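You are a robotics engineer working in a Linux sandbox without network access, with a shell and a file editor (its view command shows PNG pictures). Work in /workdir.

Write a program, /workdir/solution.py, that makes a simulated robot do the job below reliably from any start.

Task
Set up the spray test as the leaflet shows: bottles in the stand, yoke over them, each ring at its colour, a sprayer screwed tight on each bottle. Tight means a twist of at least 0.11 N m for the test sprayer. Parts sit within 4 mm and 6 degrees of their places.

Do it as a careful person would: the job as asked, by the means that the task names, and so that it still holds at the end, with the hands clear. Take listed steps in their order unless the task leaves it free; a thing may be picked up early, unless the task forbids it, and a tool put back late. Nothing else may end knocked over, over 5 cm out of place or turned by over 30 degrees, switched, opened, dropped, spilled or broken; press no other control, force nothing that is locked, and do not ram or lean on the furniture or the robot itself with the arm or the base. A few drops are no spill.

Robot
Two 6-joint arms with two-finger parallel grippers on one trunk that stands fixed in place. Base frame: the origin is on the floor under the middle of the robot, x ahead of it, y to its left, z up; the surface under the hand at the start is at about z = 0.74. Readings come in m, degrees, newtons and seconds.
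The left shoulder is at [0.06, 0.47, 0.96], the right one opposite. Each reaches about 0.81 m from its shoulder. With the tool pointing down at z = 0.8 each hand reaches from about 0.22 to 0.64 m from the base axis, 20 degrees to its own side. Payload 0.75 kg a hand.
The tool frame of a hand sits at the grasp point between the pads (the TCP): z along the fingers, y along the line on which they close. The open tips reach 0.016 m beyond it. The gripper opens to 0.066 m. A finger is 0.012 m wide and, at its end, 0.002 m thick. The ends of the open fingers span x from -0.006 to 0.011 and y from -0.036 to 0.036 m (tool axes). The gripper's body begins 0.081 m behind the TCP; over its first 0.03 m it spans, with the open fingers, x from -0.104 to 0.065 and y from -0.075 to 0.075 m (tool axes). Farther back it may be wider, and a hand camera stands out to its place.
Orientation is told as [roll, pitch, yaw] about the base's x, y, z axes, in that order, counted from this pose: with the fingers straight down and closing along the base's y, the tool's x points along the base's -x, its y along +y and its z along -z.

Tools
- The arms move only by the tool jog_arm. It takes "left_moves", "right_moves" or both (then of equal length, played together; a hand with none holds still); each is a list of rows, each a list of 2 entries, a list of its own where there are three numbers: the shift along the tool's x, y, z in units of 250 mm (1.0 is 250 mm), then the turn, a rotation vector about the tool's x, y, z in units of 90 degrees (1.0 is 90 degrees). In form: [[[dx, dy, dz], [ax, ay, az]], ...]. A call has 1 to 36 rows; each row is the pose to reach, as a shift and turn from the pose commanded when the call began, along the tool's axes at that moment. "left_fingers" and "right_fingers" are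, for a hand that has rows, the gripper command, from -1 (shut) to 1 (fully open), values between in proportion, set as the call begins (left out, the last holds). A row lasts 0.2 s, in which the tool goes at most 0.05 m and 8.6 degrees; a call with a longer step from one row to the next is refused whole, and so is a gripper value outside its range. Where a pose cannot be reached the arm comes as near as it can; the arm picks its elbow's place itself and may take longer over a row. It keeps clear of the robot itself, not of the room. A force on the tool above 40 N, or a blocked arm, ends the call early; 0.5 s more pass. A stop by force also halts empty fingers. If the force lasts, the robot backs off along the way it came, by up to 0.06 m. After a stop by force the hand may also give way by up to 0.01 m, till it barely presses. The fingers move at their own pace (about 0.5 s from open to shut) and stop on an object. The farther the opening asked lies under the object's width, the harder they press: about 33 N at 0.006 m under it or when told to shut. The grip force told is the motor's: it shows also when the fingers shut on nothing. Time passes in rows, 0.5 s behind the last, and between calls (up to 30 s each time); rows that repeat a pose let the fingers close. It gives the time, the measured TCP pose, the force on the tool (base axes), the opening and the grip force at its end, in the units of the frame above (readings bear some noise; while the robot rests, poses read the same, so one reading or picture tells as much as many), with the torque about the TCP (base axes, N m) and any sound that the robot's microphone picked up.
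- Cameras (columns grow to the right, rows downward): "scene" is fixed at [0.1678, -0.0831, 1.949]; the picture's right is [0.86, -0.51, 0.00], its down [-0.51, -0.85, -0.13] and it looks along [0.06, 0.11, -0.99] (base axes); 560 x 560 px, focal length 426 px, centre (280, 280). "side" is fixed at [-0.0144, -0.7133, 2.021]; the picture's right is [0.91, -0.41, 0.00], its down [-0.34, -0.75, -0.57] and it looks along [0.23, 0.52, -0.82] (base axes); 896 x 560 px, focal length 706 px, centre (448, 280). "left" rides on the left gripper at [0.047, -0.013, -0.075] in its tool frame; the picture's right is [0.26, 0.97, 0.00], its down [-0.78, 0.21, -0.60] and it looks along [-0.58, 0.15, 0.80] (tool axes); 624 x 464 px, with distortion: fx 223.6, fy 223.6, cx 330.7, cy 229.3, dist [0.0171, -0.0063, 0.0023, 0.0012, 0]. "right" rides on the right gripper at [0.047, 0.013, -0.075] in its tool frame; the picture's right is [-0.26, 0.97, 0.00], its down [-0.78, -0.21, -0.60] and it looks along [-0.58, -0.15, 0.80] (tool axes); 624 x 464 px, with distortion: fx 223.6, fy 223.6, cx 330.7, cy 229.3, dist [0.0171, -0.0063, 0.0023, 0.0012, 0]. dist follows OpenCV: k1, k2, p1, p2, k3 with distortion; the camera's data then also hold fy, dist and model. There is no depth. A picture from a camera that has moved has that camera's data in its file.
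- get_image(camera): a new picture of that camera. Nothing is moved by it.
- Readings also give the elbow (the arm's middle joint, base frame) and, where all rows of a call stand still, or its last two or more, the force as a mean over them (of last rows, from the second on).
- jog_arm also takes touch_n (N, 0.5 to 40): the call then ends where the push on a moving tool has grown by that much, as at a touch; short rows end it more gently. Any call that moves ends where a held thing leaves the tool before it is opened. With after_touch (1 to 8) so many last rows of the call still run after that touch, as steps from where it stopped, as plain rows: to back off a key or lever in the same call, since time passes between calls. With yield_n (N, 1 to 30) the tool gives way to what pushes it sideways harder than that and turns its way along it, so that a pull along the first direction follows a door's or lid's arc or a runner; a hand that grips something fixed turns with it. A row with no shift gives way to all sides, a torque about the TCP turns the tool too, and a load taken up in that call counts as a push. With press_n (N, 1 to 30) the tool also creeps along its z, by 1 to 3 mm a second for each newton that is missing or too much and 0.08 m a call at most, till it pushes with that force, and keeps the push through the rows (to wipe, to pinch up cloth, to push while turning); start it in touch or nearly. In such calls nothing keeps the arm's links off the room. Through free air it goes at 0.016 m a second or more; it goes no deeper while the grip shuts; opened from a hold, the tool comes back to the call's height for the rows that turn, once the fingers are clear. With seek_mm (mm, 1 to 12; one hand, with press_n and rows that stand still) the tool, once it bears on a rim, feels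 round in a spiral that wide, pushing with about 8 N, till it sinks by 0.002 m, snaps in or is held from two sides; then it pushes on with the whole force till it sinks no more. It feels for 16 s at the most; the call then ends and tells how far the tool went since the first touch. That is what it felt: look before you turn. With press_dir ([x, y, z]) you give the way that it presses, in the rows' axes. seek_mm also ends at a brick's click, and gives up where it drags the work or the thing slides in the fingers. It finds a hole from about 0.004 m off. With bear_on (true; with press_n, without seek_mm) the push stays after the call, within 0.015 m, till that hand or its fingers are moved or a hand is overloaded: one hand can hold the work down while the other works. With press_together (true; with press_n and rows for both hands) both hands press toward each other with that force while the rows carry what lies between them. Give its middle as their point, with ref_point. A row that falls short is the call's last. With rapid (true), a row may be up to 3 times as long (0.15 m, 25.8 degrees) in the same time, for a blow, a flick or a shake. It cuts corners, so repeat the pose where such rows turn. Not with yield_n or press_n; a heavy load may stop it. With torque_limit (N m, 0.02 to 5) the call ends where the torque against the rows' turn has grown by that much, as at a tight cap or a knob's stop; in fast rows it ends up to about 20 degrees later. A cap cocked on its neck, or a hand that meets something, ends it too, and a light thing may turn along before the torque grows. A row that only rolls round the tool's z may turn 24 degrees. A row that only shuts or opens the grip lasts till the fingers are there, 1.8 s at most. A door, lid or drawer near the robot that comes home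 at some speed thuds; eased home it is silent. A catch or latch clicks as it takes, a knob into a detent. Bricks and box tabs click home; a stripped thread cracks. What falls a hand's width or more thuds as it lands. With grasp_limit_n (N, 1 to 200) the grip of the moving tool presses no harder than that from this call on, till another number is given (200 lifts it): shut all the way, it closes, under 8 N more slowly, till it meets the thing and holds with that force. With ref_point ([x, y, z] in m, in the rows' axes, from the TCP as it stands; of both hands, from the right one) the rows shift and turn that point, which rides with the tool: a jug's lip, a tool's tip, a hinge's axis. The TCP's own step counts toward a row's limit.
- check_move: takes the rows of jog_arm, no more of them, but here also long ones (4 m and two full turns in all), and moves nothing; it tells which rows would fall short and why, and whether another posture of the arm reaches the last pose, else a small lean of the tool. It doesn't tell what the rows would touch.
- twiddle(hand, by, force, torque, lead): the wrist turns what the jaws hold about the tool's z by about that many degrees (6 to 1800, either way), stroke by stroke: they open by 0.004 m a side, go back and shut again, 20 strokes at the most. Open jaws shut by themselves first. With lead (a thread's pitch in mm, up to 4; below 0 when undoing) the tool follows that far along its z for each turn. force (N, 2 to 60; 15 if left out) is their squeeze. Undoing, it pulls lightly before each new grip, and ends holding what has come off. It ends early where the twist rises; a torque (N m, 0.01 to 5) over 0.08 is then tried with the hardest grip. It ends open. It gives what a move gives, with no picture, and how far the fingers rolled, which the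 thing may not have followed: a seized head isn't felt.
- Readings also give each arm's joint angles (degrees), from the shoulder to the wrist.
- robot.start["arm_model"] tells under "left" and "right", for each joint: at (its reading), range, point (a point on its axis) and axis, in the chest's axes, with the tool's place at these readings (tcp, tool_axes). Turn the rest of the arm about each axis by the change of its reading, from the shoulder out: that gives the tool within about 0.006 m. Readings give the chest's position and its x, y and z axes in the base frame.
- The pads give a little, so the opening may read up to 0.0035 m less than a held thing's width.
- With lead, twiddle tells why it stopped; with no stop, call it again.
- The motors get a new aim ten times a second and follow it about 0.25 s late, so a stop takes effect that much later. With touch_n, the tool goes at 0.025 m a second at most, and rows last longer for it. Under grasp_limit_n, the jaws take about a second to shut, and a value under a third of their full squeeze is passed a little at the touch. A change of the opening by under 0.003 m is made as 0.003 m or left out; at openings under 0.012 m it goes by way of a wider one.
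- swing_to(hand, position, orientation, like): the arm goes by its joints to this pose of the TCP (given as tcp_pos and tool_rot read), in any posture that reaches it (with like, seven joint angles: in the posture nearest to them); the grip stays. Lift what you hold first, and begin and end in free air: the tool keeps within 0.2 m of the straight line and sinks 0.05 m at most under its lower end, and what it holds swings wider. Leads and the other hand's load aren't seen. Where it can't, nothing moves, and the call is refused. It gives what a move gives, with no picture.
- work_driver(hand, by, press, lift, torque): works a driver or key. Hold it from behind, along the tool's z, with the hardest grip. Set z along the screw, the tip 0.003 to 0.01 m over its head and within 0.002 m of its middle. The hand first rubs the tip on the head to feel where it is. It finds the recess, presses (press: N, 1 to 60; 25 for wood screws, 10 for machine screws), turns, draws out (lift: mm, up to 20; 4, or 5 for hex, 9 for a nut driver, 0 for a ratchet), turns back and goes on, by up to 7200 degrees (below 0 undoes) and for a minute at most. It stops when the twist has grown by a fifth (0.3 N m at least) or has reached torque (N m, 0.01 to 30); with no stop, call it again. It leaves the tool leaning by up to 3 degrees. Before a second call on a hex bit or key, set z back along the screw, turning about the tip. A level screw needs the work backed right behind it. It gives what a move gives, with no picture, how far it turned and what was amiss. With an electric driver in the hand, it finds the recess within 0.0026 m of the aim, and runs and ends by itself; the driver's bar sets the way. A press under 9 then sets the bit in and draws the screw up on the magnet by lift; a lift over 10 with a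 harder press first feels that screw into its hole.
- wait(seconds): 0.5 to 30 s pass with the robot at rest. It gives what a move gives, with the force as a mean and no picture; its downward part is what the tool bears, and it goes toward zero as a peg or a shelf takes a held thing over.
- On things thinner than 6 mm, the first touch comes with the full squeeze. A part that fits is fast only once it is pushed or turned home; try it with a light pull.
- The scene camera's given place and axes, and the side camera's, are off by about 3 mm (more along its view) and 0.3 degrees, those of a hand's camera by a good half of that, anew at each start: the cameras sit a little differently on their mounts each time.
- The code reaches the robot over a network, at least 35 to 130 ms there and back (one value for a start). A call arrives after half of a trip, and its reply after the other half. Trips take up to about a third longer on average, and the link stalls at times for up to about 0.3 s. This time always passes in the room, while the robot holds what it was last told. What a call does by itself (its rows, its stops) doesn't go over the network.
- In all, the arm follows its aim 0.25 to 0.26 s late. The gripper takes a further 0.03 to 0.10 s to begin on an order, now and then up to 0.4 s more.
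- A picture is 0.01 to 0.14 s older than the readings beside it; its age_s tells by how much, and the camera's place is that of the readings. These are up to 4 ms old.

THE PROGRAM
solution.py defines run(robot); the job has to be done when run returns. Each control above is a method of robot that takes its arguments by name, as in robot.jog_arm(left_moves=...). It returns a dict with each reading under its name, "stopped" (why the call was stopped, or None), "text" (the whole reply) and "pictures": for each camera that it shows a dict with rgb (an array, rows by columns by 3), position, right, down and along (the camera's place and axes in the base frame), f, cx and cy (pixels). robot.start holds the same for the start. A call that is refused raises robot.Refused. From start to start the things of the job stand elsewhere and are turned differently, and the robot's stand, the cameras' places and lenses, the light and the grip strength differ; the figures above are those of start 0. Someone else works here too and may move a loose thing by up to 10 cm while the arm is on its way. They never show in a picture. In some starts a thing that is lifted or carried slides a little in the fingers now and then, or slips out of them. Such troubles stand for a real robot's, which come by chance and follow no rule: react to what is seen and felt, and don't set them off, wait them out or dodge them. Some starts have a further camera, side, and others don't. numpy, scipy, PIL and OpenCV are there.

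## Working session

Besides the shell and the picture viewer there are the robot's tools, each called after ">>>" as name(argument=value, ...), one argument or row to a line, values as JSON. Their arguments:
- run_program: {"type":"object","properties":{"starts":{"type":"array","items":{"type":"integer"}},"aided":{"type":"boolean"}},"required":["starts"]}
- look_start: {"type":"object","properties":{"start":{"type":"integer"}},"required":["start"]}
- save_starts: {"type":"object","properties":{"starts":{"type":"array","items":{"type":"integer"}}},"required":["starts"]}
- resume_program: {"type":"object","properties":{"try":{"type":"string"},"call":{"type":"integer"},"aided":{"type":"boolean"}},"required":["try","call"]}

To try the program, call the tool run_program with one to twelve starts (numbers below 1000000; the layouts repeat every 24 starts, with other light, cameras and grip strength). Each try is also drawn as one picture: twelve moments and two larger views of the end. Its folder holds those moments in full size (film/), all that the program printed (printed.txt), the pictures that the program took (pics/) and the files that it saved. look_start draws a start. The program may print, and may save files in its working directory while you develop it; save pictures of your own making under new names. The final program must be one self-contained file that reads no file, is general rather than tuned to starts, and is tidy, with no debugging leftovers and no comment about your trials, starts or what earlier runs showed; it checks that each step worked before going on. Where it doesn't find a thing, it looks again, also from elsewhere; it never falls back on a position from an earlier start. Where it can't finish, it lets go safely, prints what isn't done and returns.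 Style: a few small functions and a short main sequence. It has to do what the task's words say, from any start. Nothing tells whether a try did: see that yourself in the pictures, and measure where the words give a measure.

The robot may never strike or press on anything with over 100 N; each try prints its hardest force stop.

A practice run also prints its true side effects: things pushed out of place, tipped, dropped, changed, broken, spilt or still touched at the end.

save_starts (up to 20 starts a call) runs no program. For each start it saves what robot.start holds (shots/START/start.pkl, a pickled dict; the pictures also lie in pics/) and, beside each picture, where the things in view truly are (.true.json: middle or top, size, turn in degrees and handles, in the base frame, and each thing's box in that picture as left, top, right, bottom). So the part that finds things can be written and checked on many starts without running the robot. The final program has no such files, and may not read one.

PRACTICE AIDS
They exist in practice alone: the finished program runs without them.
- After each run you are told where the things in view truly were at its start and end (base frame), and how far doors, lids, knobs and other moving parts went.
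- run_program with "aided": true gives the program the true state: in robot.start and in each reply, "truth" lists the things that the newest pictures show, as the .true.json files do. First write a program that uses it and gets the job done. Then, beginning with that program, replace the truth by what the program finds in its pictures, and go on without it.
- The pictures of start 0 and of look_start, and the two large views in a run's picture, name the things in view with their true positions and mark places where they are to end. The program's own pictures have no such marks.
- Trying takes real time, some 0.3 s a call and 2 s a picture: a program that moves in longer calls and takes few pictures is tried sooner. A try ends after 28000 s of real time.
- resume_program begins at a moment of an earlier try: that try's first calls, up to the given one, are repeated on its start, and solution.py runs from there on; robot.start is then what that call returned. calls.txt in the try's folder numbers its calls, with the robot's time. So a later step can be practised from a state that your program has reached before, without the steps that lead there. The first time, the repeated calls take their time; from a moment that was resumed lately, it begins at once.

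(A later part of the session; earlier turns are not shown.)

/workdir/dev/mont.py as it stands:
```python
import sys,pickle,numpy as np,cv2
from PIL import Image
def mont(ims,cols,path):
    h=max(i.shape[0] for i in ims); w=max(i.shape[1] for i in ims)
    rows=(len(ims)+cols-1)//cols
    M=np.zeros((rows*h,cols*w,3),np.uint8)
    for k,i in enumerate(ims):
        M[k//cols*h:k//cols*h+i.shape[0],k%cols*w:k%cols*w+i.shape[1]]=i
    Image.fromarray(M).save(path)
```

View /workdir/tmp/a.png

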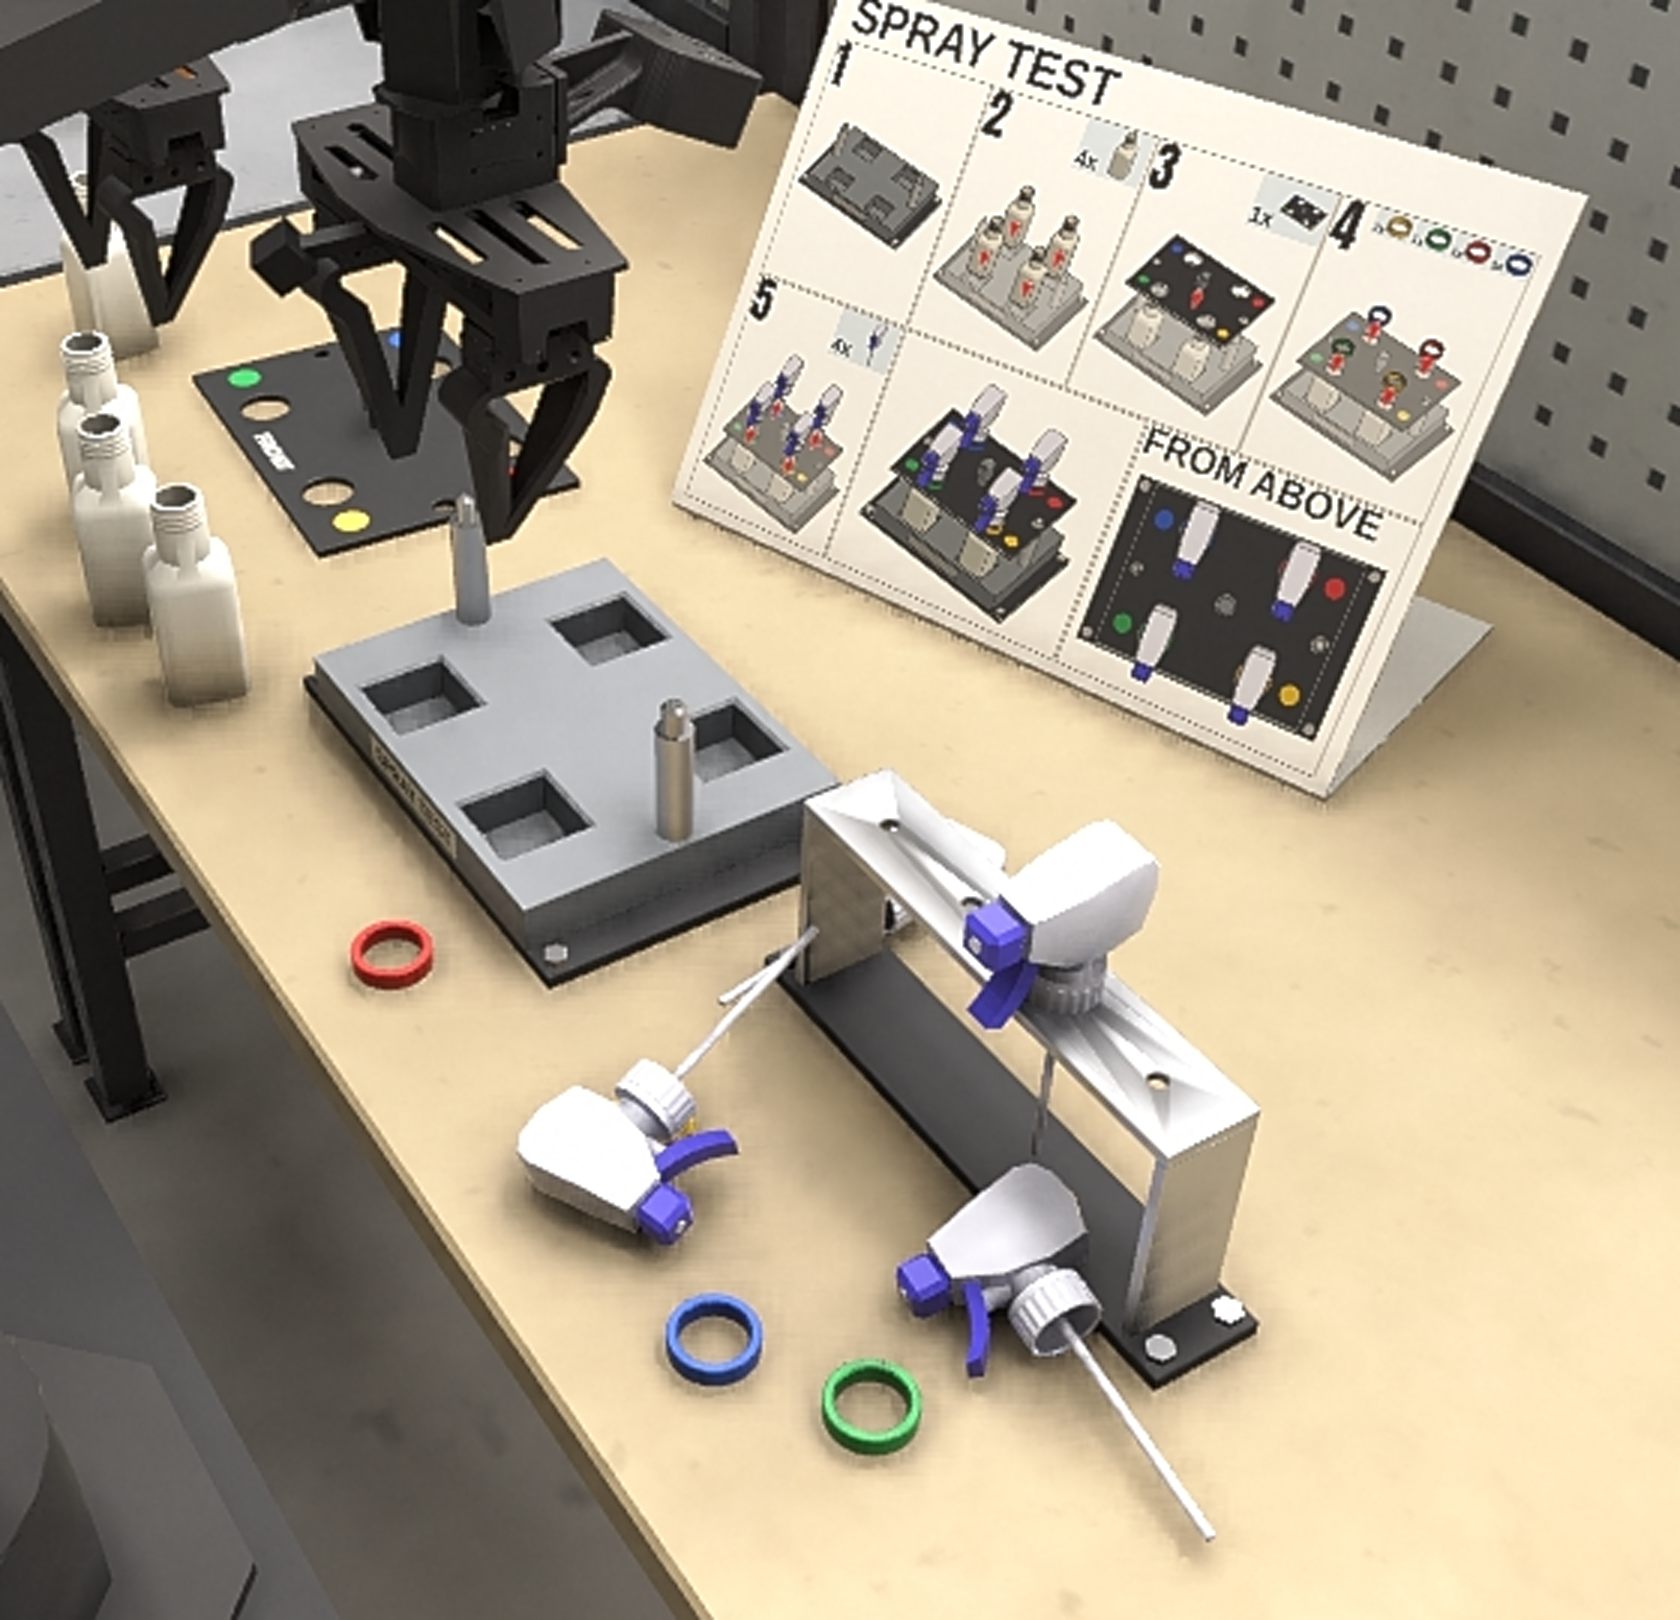

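```bash
cd /workdir; cat > solution.py <<'E'
import time, pickle, os
import numpy as np
from scipy.spatial.transform import Rotation as Rot
R0=np.diag([-1.,1,-1])
def pose(r,h):
    return np.array(r[h+'_tcp_pos']),Rot.from_euler('xyz',r[h+'_tool_rot'],degrees=True).as_matrix()@R0
def run(robot):
    print(os.getcwd(), [a for a in dir(robot) if not a.startswith('_')])
    log=[]
    r=robot.start
    print(r.keys())
    print(r.get('truth'))
    def go(h,p,rpy,**kw):
        nonlocal r
        p0,Ra=pose(r,h); Rb=Rot.from_euler('xyz',rpy,degrees=True).as_matrix()@R0
        d=Ra.T@(np.array(p)-p0); w=Rot.from_matrix(Ra.T@Rb).as_rotvec(degrees=True)
        n=int(max(np.linalg.norm(d)/0.03,np.linalg.norm(w)/7))+1
        rows=[[list(d*(k+1)/n/0.25),list(w*(k+1)/n/90)] for k in range(n)]
        t=time.time()
        r=robot.jog_arm(**{h+'_moves':rows},**kw)
        print('jog',n,'real',round(time.time()-t,2),list(r['pictures']),r['clock'],p,r[h+'_tcp_pos'],rpy,r[h+'_tool_rot'],r[h+'_ft_force'],r['stopped'])
        log.append(r)
    def pic(c):
        t=time.time(); q=robot.get_image(camera=c); print('pic',round(time.time()-t,2),list(q.keys()),q.get('clock')); log.append(q)
    go('left',[0.3,0.4,1.1],[0,0,0])
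    print(r['text'])
    go('right',[0.3,-0.5,1.1],[0,0,0])
    pic('scene')
    go('left',[0.45,0.0,0.95],[0,0,0]); pic('left')
    go('left',[0.45,0.0,0.95],[0,0,0]); pic('left')
    go('left',[0.45,0.0,0.95],[0,0,0]); pic('left')
    go('left',[0.45,0.0,0.95],[0,25,0]); pic('left')
    go('left',[0.40,0.3,0.95],[0,25,0]); pic('left')
    go('right',[0.45,-0.35,0.97],[0,25,0]); pic('right')
    go('right',[0.45,-0.35,0.97],[0,0,0]); pic('right')
    print(log[-1]['text'])
    pickle.dump(log,open('log.pkl','wb'))
E
```

```text
(no output)
```

>>> run_program(
  starts=[6],
  aided=true,
)

```text
start 6: the program ran to its end; ended at 19 s after 17 calls; force stops 0; side effects: none; picture: runs/004_start6/film.png
truly, at the start (base frame, m): neck yoke middle [0.42, 0.31, 0.76], turned -94.0 degrees; square test bottle middle [0.374, 0.501, 0.797], turned 23.0 degrees; blue lane ring middle [0.27, -0.374, 0.745], turned 18.0 degrees; square test bottle middle [0.266, 0.428, 0.797], turned 111.0 degrees; red lane ring middle [0.322, -0.241, 0.745], turned 177.0 degrees; square test bottle middle [0.283, 0.279, 0.797], turned -51.0 degrees; green lane ring middle [0.25, -0.472, 0.745], turned 81.0 degrees; square test bottle middle [0.278, 0.154, 0.797], turned -77.0 degrees; yellow lane ring middle [0.35, -0.368, 0.745], turned 12.0 degrees; test sprayer middle [0.413, -0.241, 0.837], turned -90.0 degrees; test sprayer middle [0.478, -0.282, 0.754], turned 9.0 degrees; test sprayer middle [0.516, -0.383, 0.754], turned 3.0 degrees; test sprayer middle [0.477, -0.499, 0.757], turned -168.0 degrees
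truly, at the end (base frame, m): neck yoke middle [0.42, 0.31, 0.76], turned -94.0 degrees; square test bottle middle [0.374, 0.501, 0.797], turned 23.0 degrees; blue lane ring middle [0.27, -0.374, 0.745], turned 18.0 degrees; square test bottle middle [0.266, 0.428, 0.797], turned 111.0 degrees; red lane ring middle [0.322, -0.241, 0.745], turned 177.0 degrees; square test bottle middle [0.283, 0.279, 0.797], turned -51.0 degrees; green lane ring middle [0.25, -0.472, 0.745], turned 81.0 degrees; square test bottle middle [0.278, 0.154, 0.797], turned -77.0 degrees; yellow lane ring middle [0.35, -0.368, 0.745], turned 12.0 degrees; test sprayer middle [0.413, -0.241, 0.837], turned -90.0 degrees; test sprayer middle [0.478, -0.282, 0.754], turned 9.0 degrees; test sprayer middle [0.516, -0.383, 0.754], turned 3.0 degrees; test sprayer middle [0.477, -0.499, 0.757], turned -168.0 degrees; leaflet middle [0.714, -0.039, 0.873], turned -97.0 degrees
foot_top_z': [0.728, 0.78]}, {'name': 'test sprayer', 'centre': [0.477, -0.499, 0.757], 'size': [0.032, 0.076, 0.16], 'yaw': -168.0, 'tilt': 92, 'foot_top_z': [0.738, 0.776]}]
jog 12 real 1.56 [] 3.0 [0.3, 0.4, 1.1] [0.3024, 0.3992, 1.097] [0, 0, 0] [-0.7, 0.4, 0.0] [2.5, -1.4, 1.5] None
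clock: 3.0
left_tcp_pos: [0.3024, 0.3992, 1.097]
left_tool_rot: [-0.7, 0.4, 0.0]
left_ft_force: [2.5, -1.4, 1.5]
left_ft_torque: [-0.01, -0.13, 0.0]
left_gripper_width: 0.0659
left_gripper_force: 0.0
left_joint angles: [15.6, -19.6, 0.0, 103.1, 0.8, 96.8, 15.7]
left_elbow: [0.017, 0.4822, 1.2631]
right_tcp_pos: [0.2838, -0.211, 1.1359]
right_tool_rot: [-0.3, 0.4, 0.1]
right_ft_force: [-1.0, 0.1, 0.9]
right_ft_torque: [-0.04, 0.0, 0.0]
right_gripper_width: 0.0659
right_gripper_force: 0.0
right_joint angles: [49.1, -1.2, 0.0, 76.8, 0.2, 104.8, 49.0]
right_elbow: [0.0949, -0.43, 1.2611]
left joints allow a turn about the tool's z of: [190.0, -160.0]
chest position: [-0.0, -0.0001, 0.96]
chest axes: [[1.0, 0.0, 0.0], [0.0, 1.0, 0.0], [0.0, 0.0, 1.0]]
jog 10 real 1.09 [] 5.6 [0.3, -0.5, 1.1] [0.2999, -0.4999, 1.1006] [0, 0, 0] [0.6, 0.3, 0.0] [1.2, 0.1, 1.5] None
pic 0.87 ['stopped', 'text', 'taken', 'truth', 'pictures'] None
jog 16 real 1.6 [] 9.3 [0.45, 0.0, 0.95] [0.433, 0.0392, 0.9718] [0, 0, 0] [-0.4, -0.7, -0.1] [-2.6, 3.3, -0.5] None
pic 0.79 ['stopped', 'text', 'taken', 'truth', 'pictures'] None
jog 2 real 0.34 [] 10.3 [0.45, 0.0, 0.95] [0.4318, 0.04, 0.9664] [0, 0, 0] [0.3, 0.0, -0.1] [-2.1, 2.8, 0.2] None
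pic 0.66 ['stopped', 'text', 'taken', 'truth', 'pictures'] None
jog 2 real 0.44 [] 11.2 [0.45, 0.0, 0.95] [0.4326, 0.0387, 0.9679] [0, 0, 0] [-0.1, -0.4, 0.0] [-0.5, 0.3, 0.1] None
pic 0.83 ['stopped', 'text', 'taken', 'truth', 'pictures'] None
jog 4 real 0.52 [] 12.1 [0.45, 0.0, 0.95] [0.4325, 0.0386, 0.9677] [0, 25, 0] [-0.1, -0.4, 0.0] [0.3, 0.7, 1.0] None
pic 0.79 ['stopped', 'text', 'taken', 'truth', 'pictures'] None
jog 9 real 1.5 [] 14.8 [0.4, 0.3, 0.95] [0.4025, 0.2963, 0.9373] [0, 25, 0] [0.5, 26.0, 0.2] [5.1, -1.8, -0.1] None
pic 0.82 ['stopped', 'text', 'taken', 'truth', 'pictures'] None
jog 9 real 1.33 [] 17.4 [0.45, -0.35, 0.97] [0.4488, -0.3535, 0.9717] [0, 25, 0] [-0.5, 24.2, -0.3] [-3.9, -0.8, -1.3] None
pic 1.03 ['stopped', 'text', 'taken', 'truth', 'pictures'] None
jog 4 real 0.82 [] 18.9 [0.45, -0.35, 0.97] [0.4532, -0.3474, 0.959] [0, 0, 0] [-0.1, 2.4, 0.3] [3.9, 1.9, 0.0] None
pic 0.76 ['stopped', 'text', 'taken', 'truth', 'pictures'] None
taken
```

```bash
cd /workdir; ls -R runs | head -70
```

```text
runs:
003_start6
004_start6

runs/003_start6:
pics

runs/003_start6/pics:
000_left.json
000_left.png
000_right.json
000_right.png
000_scene.json
000_scene.png
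000_side.json
000_side.png

runs/004_start6:
calls.txt
film
film.png
log.pkl
pics
printed.txt
solution.py

runs/004_start6/film:
00_0s.png
01_0s.png
02_6s.png
03_6s.png
04_6s.png
05_6s.png
06_11s.png
07_11s.png
08_17s.png
09_17s.png
10_19s.png
11_19s.png

runs/004_start6/pics:
000_left.json
000_left.png
000_right.json
000_right.png
000_scene.json
000_scene.png
000_side.json
000_side.png
004_scene.json
004_scene.png
006_left.json
006_left.png
008_left.json
008_left.png
011_left.json
011_left.png
013_left.json
013_left.png
015_left.json
015_left.png
018_right.json
018_right.png
020_right.json
020_right.png
```

```bash
cd /workdir/runs/004_start6; cut -c1-400 printed.txt | head -8; cat calls.txt | cut -c1-200; python3 - <<'E'
import pickle
L=pickle.load(open('log.pkl','rb'))
for i in (3,5,9): print(L[i]['text'], {k:v for k,v in L[i].items() if k not in('text','truth','pictures')}); print()
import sys; sys.path.insert(0,'/workdir/dev')
from mont import *
mont([list(l['pictures'].values())[0]['rgb'] for l in L if l['pictures']],3,'/workdir/tmp/a.png')
E
```

```text
/workdir/runs/004_start6 ['Refused', 'start']
dict_keys(['stopped', 'text', 'clock', 'left_tcp_pos', 'left_tool_rot', 'left_ft_force', 'left_ft_torque', 'left_gripper_width', 'left_gripper_force', 'left_joint angles', 'left_elbow', 'right_tcp_pos', 'right_tool_rot', 'right_ft_force', 'right_ft_torque', 'right_gripper_width', 'right_gripper_force', 'right_joint angles', 'right_elbow', 'chest position', 'chest axes', 'truth', 'pictures', 'arm_m
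[{'name': 'neck yoke', 'centre': [0.42, 0.31, 0.76], 'size': [0.224, 0.164, 0.04], 'yaw': -94.0, 'tilt': 0, 'foot_top_z': [0.74, 0.78]}, {'name': 'square test bottle', 'centre': [0.374, 0.501, 0.797], 'size': [0.044, 0.044, 0.114], 'yaw': 23.0, 'tilt': 0, 'foot_top_z': [0.74, 0.854]}, {'name': 'blue lane ring', 'centre': [0.27, -0.374, 0.745], 'size': [0.037, 0.037, 0.01], 'yaw': 18.0, 'tilt': 0, 
jog 12 real 1.56 [] 3.0 [0.3, 0.4, 1.1] [0.3024, 0.3992, 1.097] [0, 0, 0] [-0.7, 0.4, 0.0] [2.5, -1.4, 1.5] None
clock: 3.0
left_tcp_pos: [0.3024, 0.3992, 1.097]
left_tool_rot: [-0.7, 0.4, 0.0]
left_ft_force: [2.5, -1.4, 1.5]
1 3.0 s jog_arm
2 5.6 s jog_arm
3 5.7 s get_image
4 9.3 s jog_arm
5 9.4 s get_image
6 10.3 s jog_arm
7 10.4 s get_image
8 11.2 s jog_arm
9 11.3 s get_image
10 12.1 s jog_arm
11 12.2 s get_image
12 14.8 s jog_arm
13 15.0 s get_image
14 17.4 s jog_arm
15 17.5 s get_image
16 18.9 s jog_arm
17 19.0 s get_image
clock: 9.3
left_tcp_pos: [0.433, 0.0392, 0.9718]
left_tool_rot: [-0.4, -0.7, -0.1]
left_ft_force: [-2.6, 3.3, -0.5]
left_ft_torque: [-0.07, -0.04, 0.01]
left_gripper_width: 0.0659
left_gripper_force: 0.2
left_joint angles: [49.2, 55.8, 0.0, 16.4, -0.2, 107.1, 49.0]
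left_elbow: [0.2441, 0.2568, 1.08]
left hand out of reach, approached as far as the arm can: row 15 (row 15: the arm is stretched; short by 0.014 m and 0.0 degrees)
right_tcp_pos: [0.2998, -0.501, 1.0994]
right_tool_rot: [0.8, 0.3, 0.0]
right_ft_force: [0.9, -0.6, 1.7]
right_ft_torque: [0.03, 0.05, 0.01]
right_gripper_width: 0.0659
right_gripper_force: 0.0
right_joint angles: [-8.0, -21.5, 0.0, 104.1, 0.8, 97.7, -7.9]
right_elbow: [0.006, -0.4619, 1.2611]
left joints allow a turn about the tool's z of: [220.0, -120.0]
chest position: [-0.0, -0.0001, 0.96]
chest axes: [[1.0, 0.0, 0.0], [0.0, 1.0, 0.0], [0.0, 0.0, 1.0]] {'stopped': None, 'clock': 9.3, 'left_tcp_pos': [0.433, 0.0392, 0.9718], 'left_tool_rot': [-0.4, -0.7, -0.1], 'left_ft_force': [-2.6, 3.3, -0.5], 'left_ft_torque': [-0.07, -0.04, 0.01], 'left_gripper_width': 0.0659, 'left_gripper_force': 0.2, 'left_joint angles': [49.2, 55.8, 0.0, 16.4, -0.2, 107.1, 49.0], 'left_elbow': [0.2441, 0.2568, 1.08], 'left hand out of reach, approached as far as the arm can': 'row 15 (row 15: the arm is stretched; short by 0.014 m and 0.0 degrees)', 'right_tcp_pos': [0.2998, -0.501, 1.0994], 'right_tool_rot': [0.8, 0.3, 0.0], 'right_ft_force': [0.9, -0.6, 1.7], 'right_ft_torque': [0.03, 0.05, 0.01], 'right_gripper_width': 0.0659, 'right_gripper_force': 0.0, 'right_joint angles': [-8.0, -21.5, 0.0, 104.1, 0.8, 97.7, -7.9], 'right_elbow': [0.006, -0.4619, 1.2611], "left joints allow a turn about the tool's z of": [220.0, -120.0], 'chest position': [-0.0, -0.0001, 0.96], 'chest axes': [[1.0, 0.0, 0.0], [0.0, 1.0, 0.0], [0.0, 0.0, 1.0]]}

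clock: 10.3
left_tcp_pos: [0.4318, 0.04, 0.9664]
left_tool_rot: [0.3, 0.0, -0.1]
left_ft_force: [-2.1, 2.8, 0.2]
left_ft_torque: [-0.03, -0.01, -0.03]
left_gripper_width: 0.0659
left_gripper_force: 0.1
left_joint angles: [49.2, 57.2, 0.0, 14.6, -0.2, 108.4, 49.0]
left_elbow: [0.246, 0.2553, 1.072]
left hand out of reach, approached as far as the arm can: row 1 (row 1: the arm is stretched; short by 0.024 m and 0.0 degrees)
right_tcp_pos: [0.2997, -0.501, 1.0993]
right_tool_rot: [0.8, 0.3, 0.0]
right_ft_force: [0.9, -0.4, 1.6]
right_ft_torque: [0.0, 0.06, -0.01]
right_gripper_width: 0.0659
right_gripper_force: 0.0
right_joint angles: [-8.0, -21.5, 0.0, 104.2, 0.8, 97.7, -7.9]
right_elbow: [0.006, -0.4619, 1.2611]
left joints allow a turn about the tool's z of: [220.0, -120.0]
chest position: [-0.0, -0.0001, 0.96]
chest axes: [[1.0, 0.0, 0.0], [0.0, 1.0, 0.0], [0.0, 0.0, 1.0]] {'stopped': None, 'clock': 10.3, 'left_tcp_pos': [0.4318, 0.04, 0.9664], 'left_tool_rot': [0.3, 0.0, -0.1], 'left_ft_force': [-2.1, 2.8, 0.2], 'left_ft_torque': [-0.03, -0.01, -0.03], 'left_gripper_width': 0.0659, 'left_gripper_force': 0.1, 'left_joint angles': [49.2, 57.2, 0.0, 14.6, -0.2, 108.4, 49.0], 'left_elbow': [0.246, 0.2553, 1.072], 'left hand out of reach, approached as far as the arm can': 'row 1 (row 1: the arm is stretched; short by 0.024 m and 0.0 degrees)', 'right_tcp_pos': [0.2997, -0.501, 1.0993], 'right_tool_rot': [0.8, 0.3, 0.0], 'right_ft_force': [0.9, -0.4, 1.6], 'right_ft_torque': [0.0, 0.06, -0.01], 'right_gripper_width': 0.0659, 'right_gripper_force': 0.0, 'right_joint angles': [-8.0, -21.5, 0.0, 104.2, 0.8, 97.7, -7.9], 'right_elbow': [0.006, -0.4619, 1.2611], "left joints allow a turn about the tool's z of": [220.0, -120.0], 'chest position': [-0.0, -0.0001, 0.96], 'chest axes':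 [[1.0, 0.0, 0.0], [0.0, 1.0, 0.0], [0.0, 0.0, 1.0]]}

clock: 12.1
left_tcp_pos: [0.4325, 0.0386, 0.9677]
left_tool_rot: [-0.1, -0.4, 0.0]
left_ft_force: [0.3, 0.7, 1.0]
left_ft_torque: [0.05, 0.05, -0.02]
left_gripper_width: 0.0659
left_gripper_force: 0.0
left_joint angles: [49.3, 57.5, 0.0, 13.8, -0.2, 108.5, 49.1]
left_elbow: [0.2459, 0.2542, 1.0709]
left hand out of reach, approached as far as the arm can: row 1 (row 1: the arm is stretched; short by 0.012 m and 6.0 degrees)
right_tcp_pos: [0.2996, -0.5009, 1.0991]
right_tool_rot: [0.8, 0.3, 0.0]
right_ft_force: [1.4, 0.2, 1.1]
right_ft_torque: [0.02, 0.02, 0.0]
right_gripper_width: 0.0659
right_gripper_force: 0.0
right_joint angles: [-8.0, -21.5, 0.0, 104.2, 0.8, 97.7, -7.9]
right_elbow: [0.006, -0.4619, 1.2611]
left joints allow a turn about the tool's z of: [220.0, -120.0]
chest position: [-0.0, -0.0001, 0.96]
chest axes: [[1.0, 0.0, 0.0], [0.0, 1.0, 0.0], [0.0, 0.0, 1.0]] {'stopped': None, 'clock': 12.1, 'left_tcp_pos': [0.4325, 0.0386, 0.9677], 'left_tool_rot': [-0.1, -0.4, 0.0], 'left_ft_force': [0.3, 0.7, 1.0], 'left_ft_torque': [0.05, 0.05, -0.02], 'left_gripper_width': 0.0659, 'left_gripper_force': 0.0, 'left_joint angles': [49.3, 57.5, 0.0, 13.8, -0.2, 108.5, 49.1], 'left_elbow': [0.2459, 0.2542, 1.0709], 'left hand out of reach, approached as far as the arm can': 'row 1 (row 1: the arm is stretched; short by 0.012 m and 6.0 degrees)', 'right_tcp_pos': [0.2996, -0.5009, 1.0991], 'right_tool_rot': [0.8, 0.3, 0.0], 'right_ft_force': [1.4, 0.2, 1.1], 'right_ft_torque': [0.02, 0.02, 0.0], 'right_gripper_width': 0.0659, 'right_gripper_force': 0.0, 'right_joint angles': [-8.0, -21.5, 0.0, 104.2, 0.8, 97.7, -7.9], 'right_elbow': [0.006, -0.4619, 1.2611], "left joints allow a turn about the tool's z of": [220.0, -120.0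], 'chest position': [-0.0, -0.0001, 0.96], 'chest axes': [[1.0, 0.0, 0.0], [0.0, 1.0, 0.0], [0.0, 0.0, 1.0]]}
```

View /workdir/tmp/a.png

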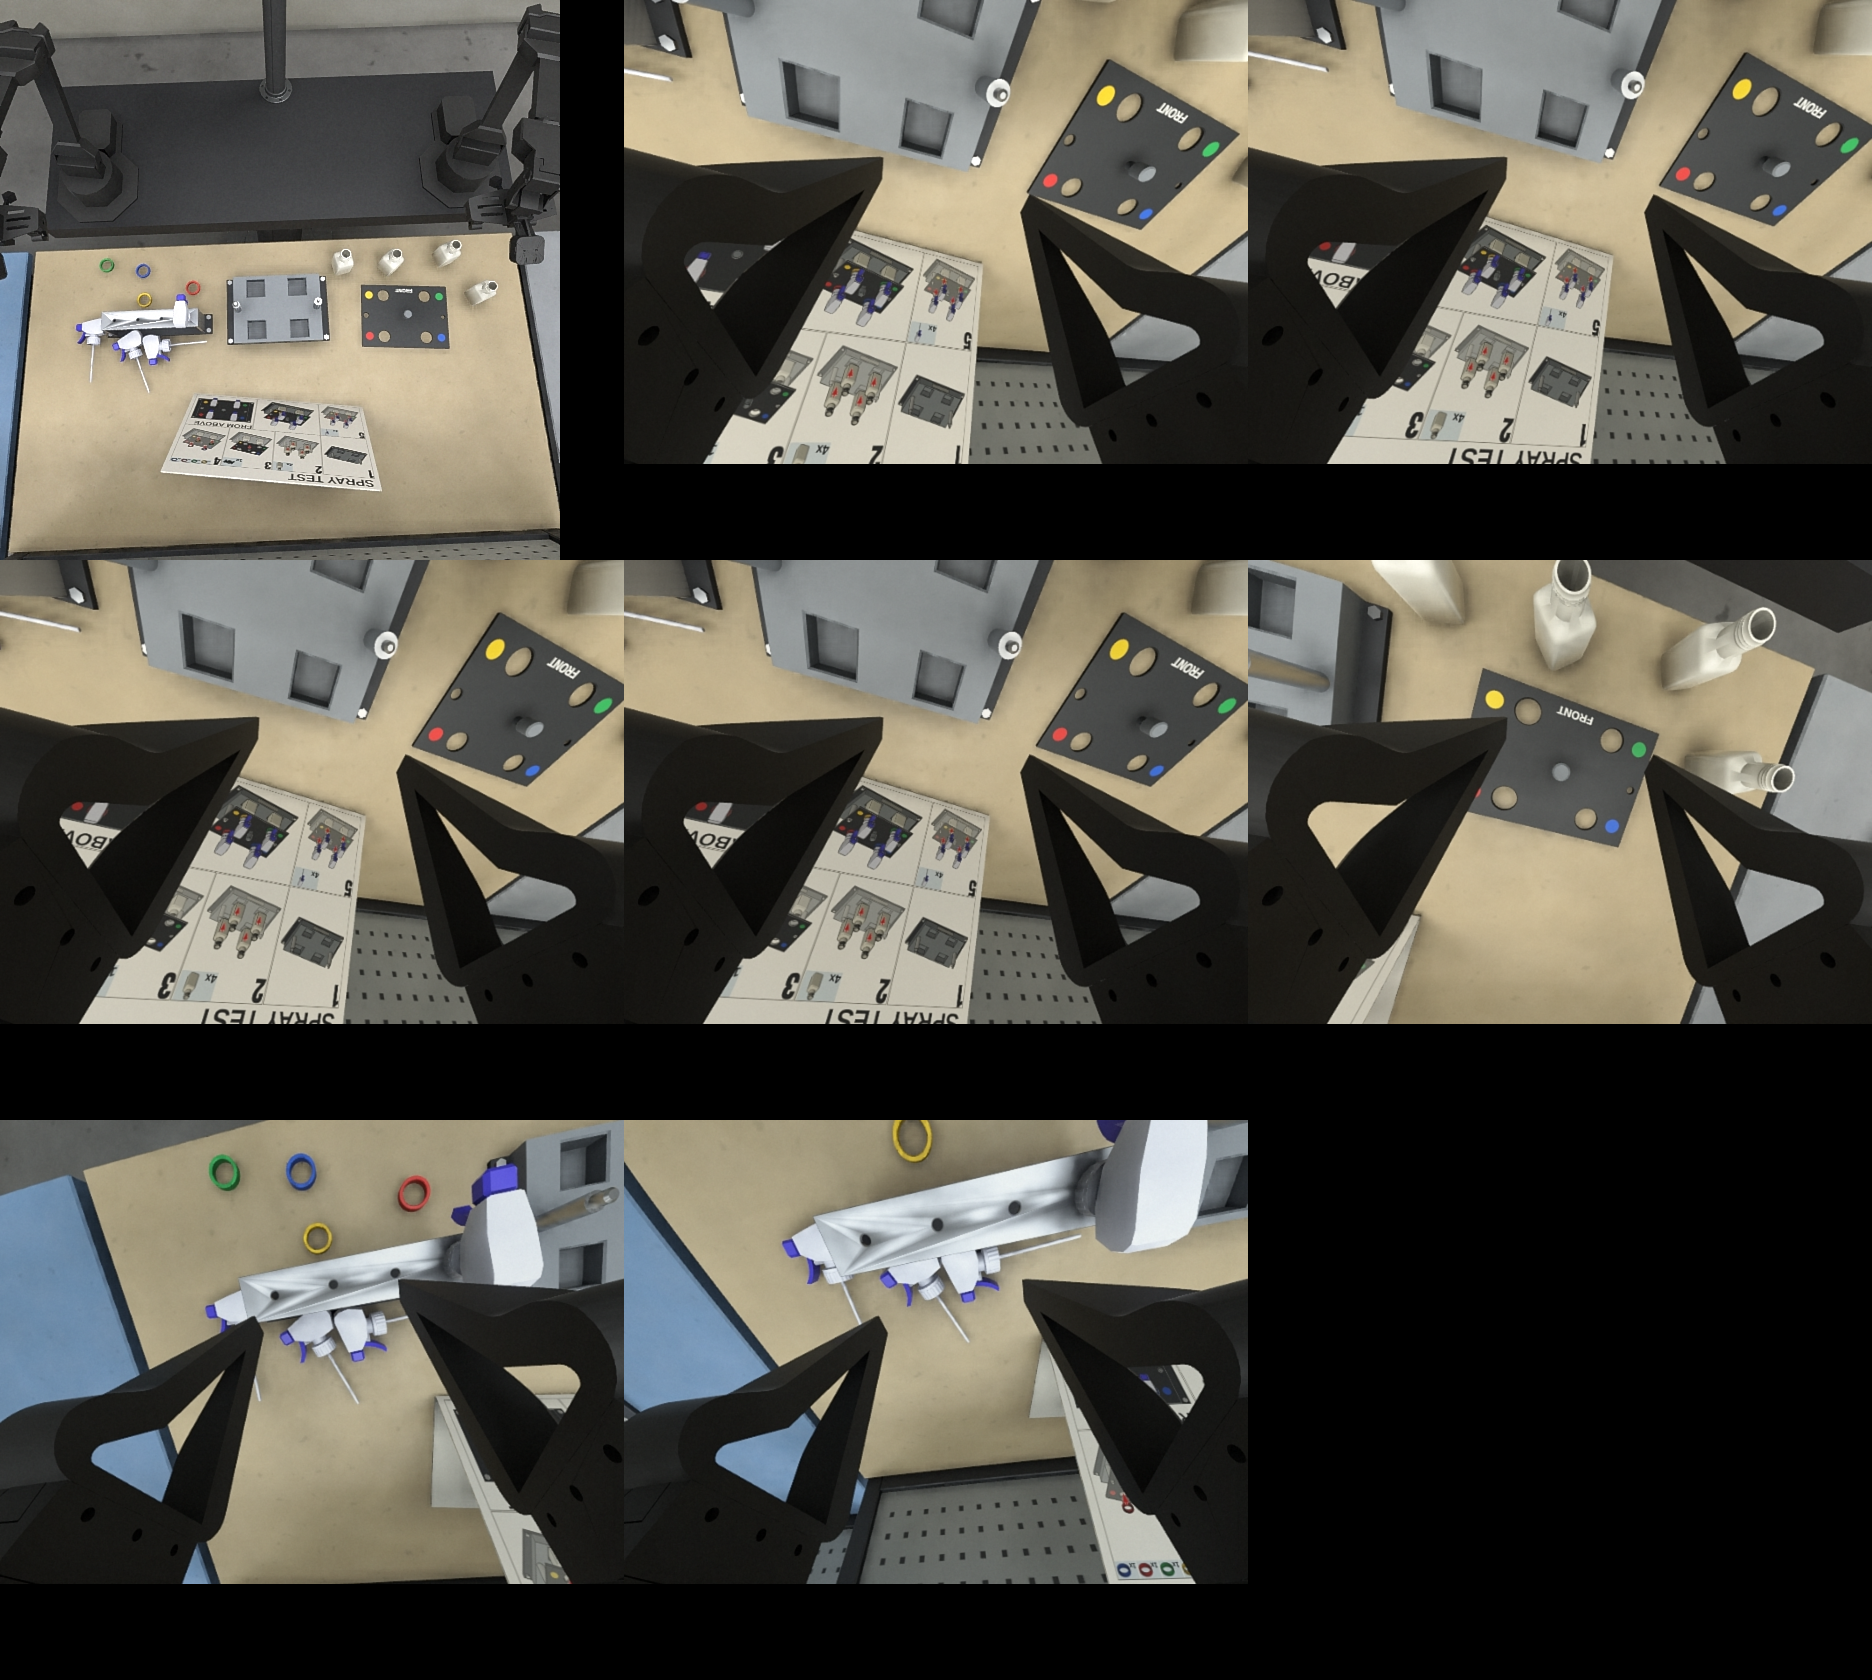

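View /workdir/runs/004_start6/film.png

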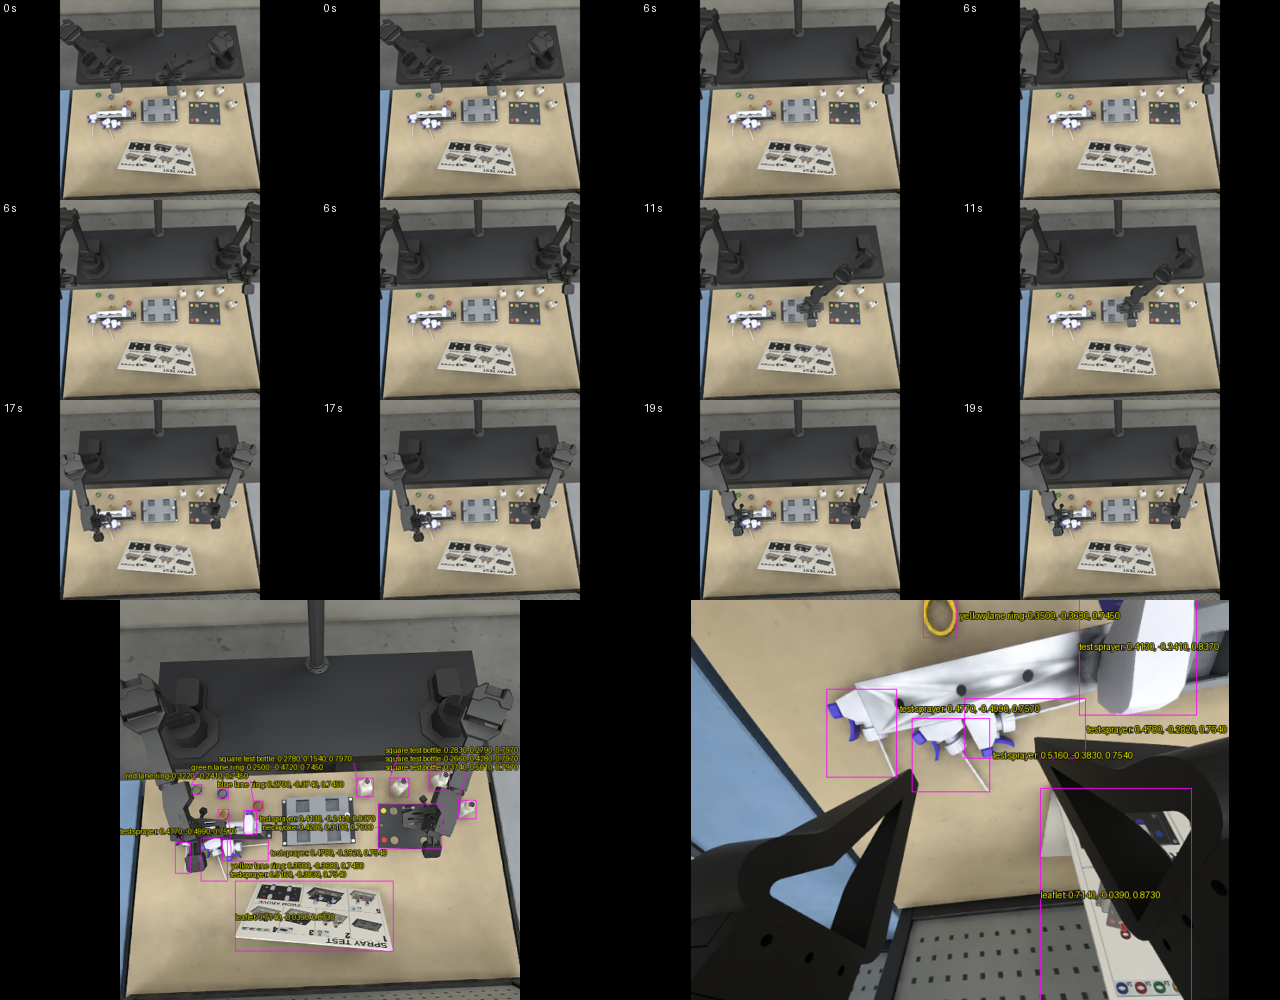

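```bash
cd /workdir; cat > solution.py <<'E'
import time, pickle, os
import numpy as np
from scipy.spatial.transform import Rotation as Rot
R0=np.diag([-1.,1,-1])
def pose(r,h):
    return np.array(r[h+'_tcp_pos']),Rot.from_euler('xyz',r[h+'_tool_rot'],degrees=True).as_matrix()@R0
def run(robot):
    log=[]
    r=robot.start
    t0=time.time()
    def go(goals,**kw):
        nonlocal r
        D={}
        for h,(p,rpy) in goals.items():
            p0,Ra=pose(r,h); Rb=Rot.from_euler('xyz',rpy,degrees=True).as_matrix()@R0
            D[h]=(Ra.T@(np.array(p)-p0),Rot.from_matrix(Ra.T@Rb).as_rotvec(degrees=True))
        n=max(int(max(np.linalg.norm(d)/0.04,np.linalg.norm(w)/8))+1 for d,w in D.values())
        r=robot.jog_arm(**{h+'_moves':[[list(d*(k+1)/n/0.25),list(w*(k+1)/n/90)] for k in range(n)] for h,(d,w) in D.items()},**kw)
        log.append(r)
    def pic(c):
        q=robot.get_image(camera=c); log.append(q)
    go({'left':([0.3,0.4,1.1],[0,0,0]),'right':([0.3,-0.4,1.1],[0,0,0])})
    go({'left':([0.15,0.72,1.1],[0,0,60]),'right':([0.15,-0.72,1.1],[0,0,-60])})
    pic('scene'); pic('side')
    print(t0,time.time())
    pickle.dump(log,open('log.pkl','wb'))
E
```

```text
(no output)
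```

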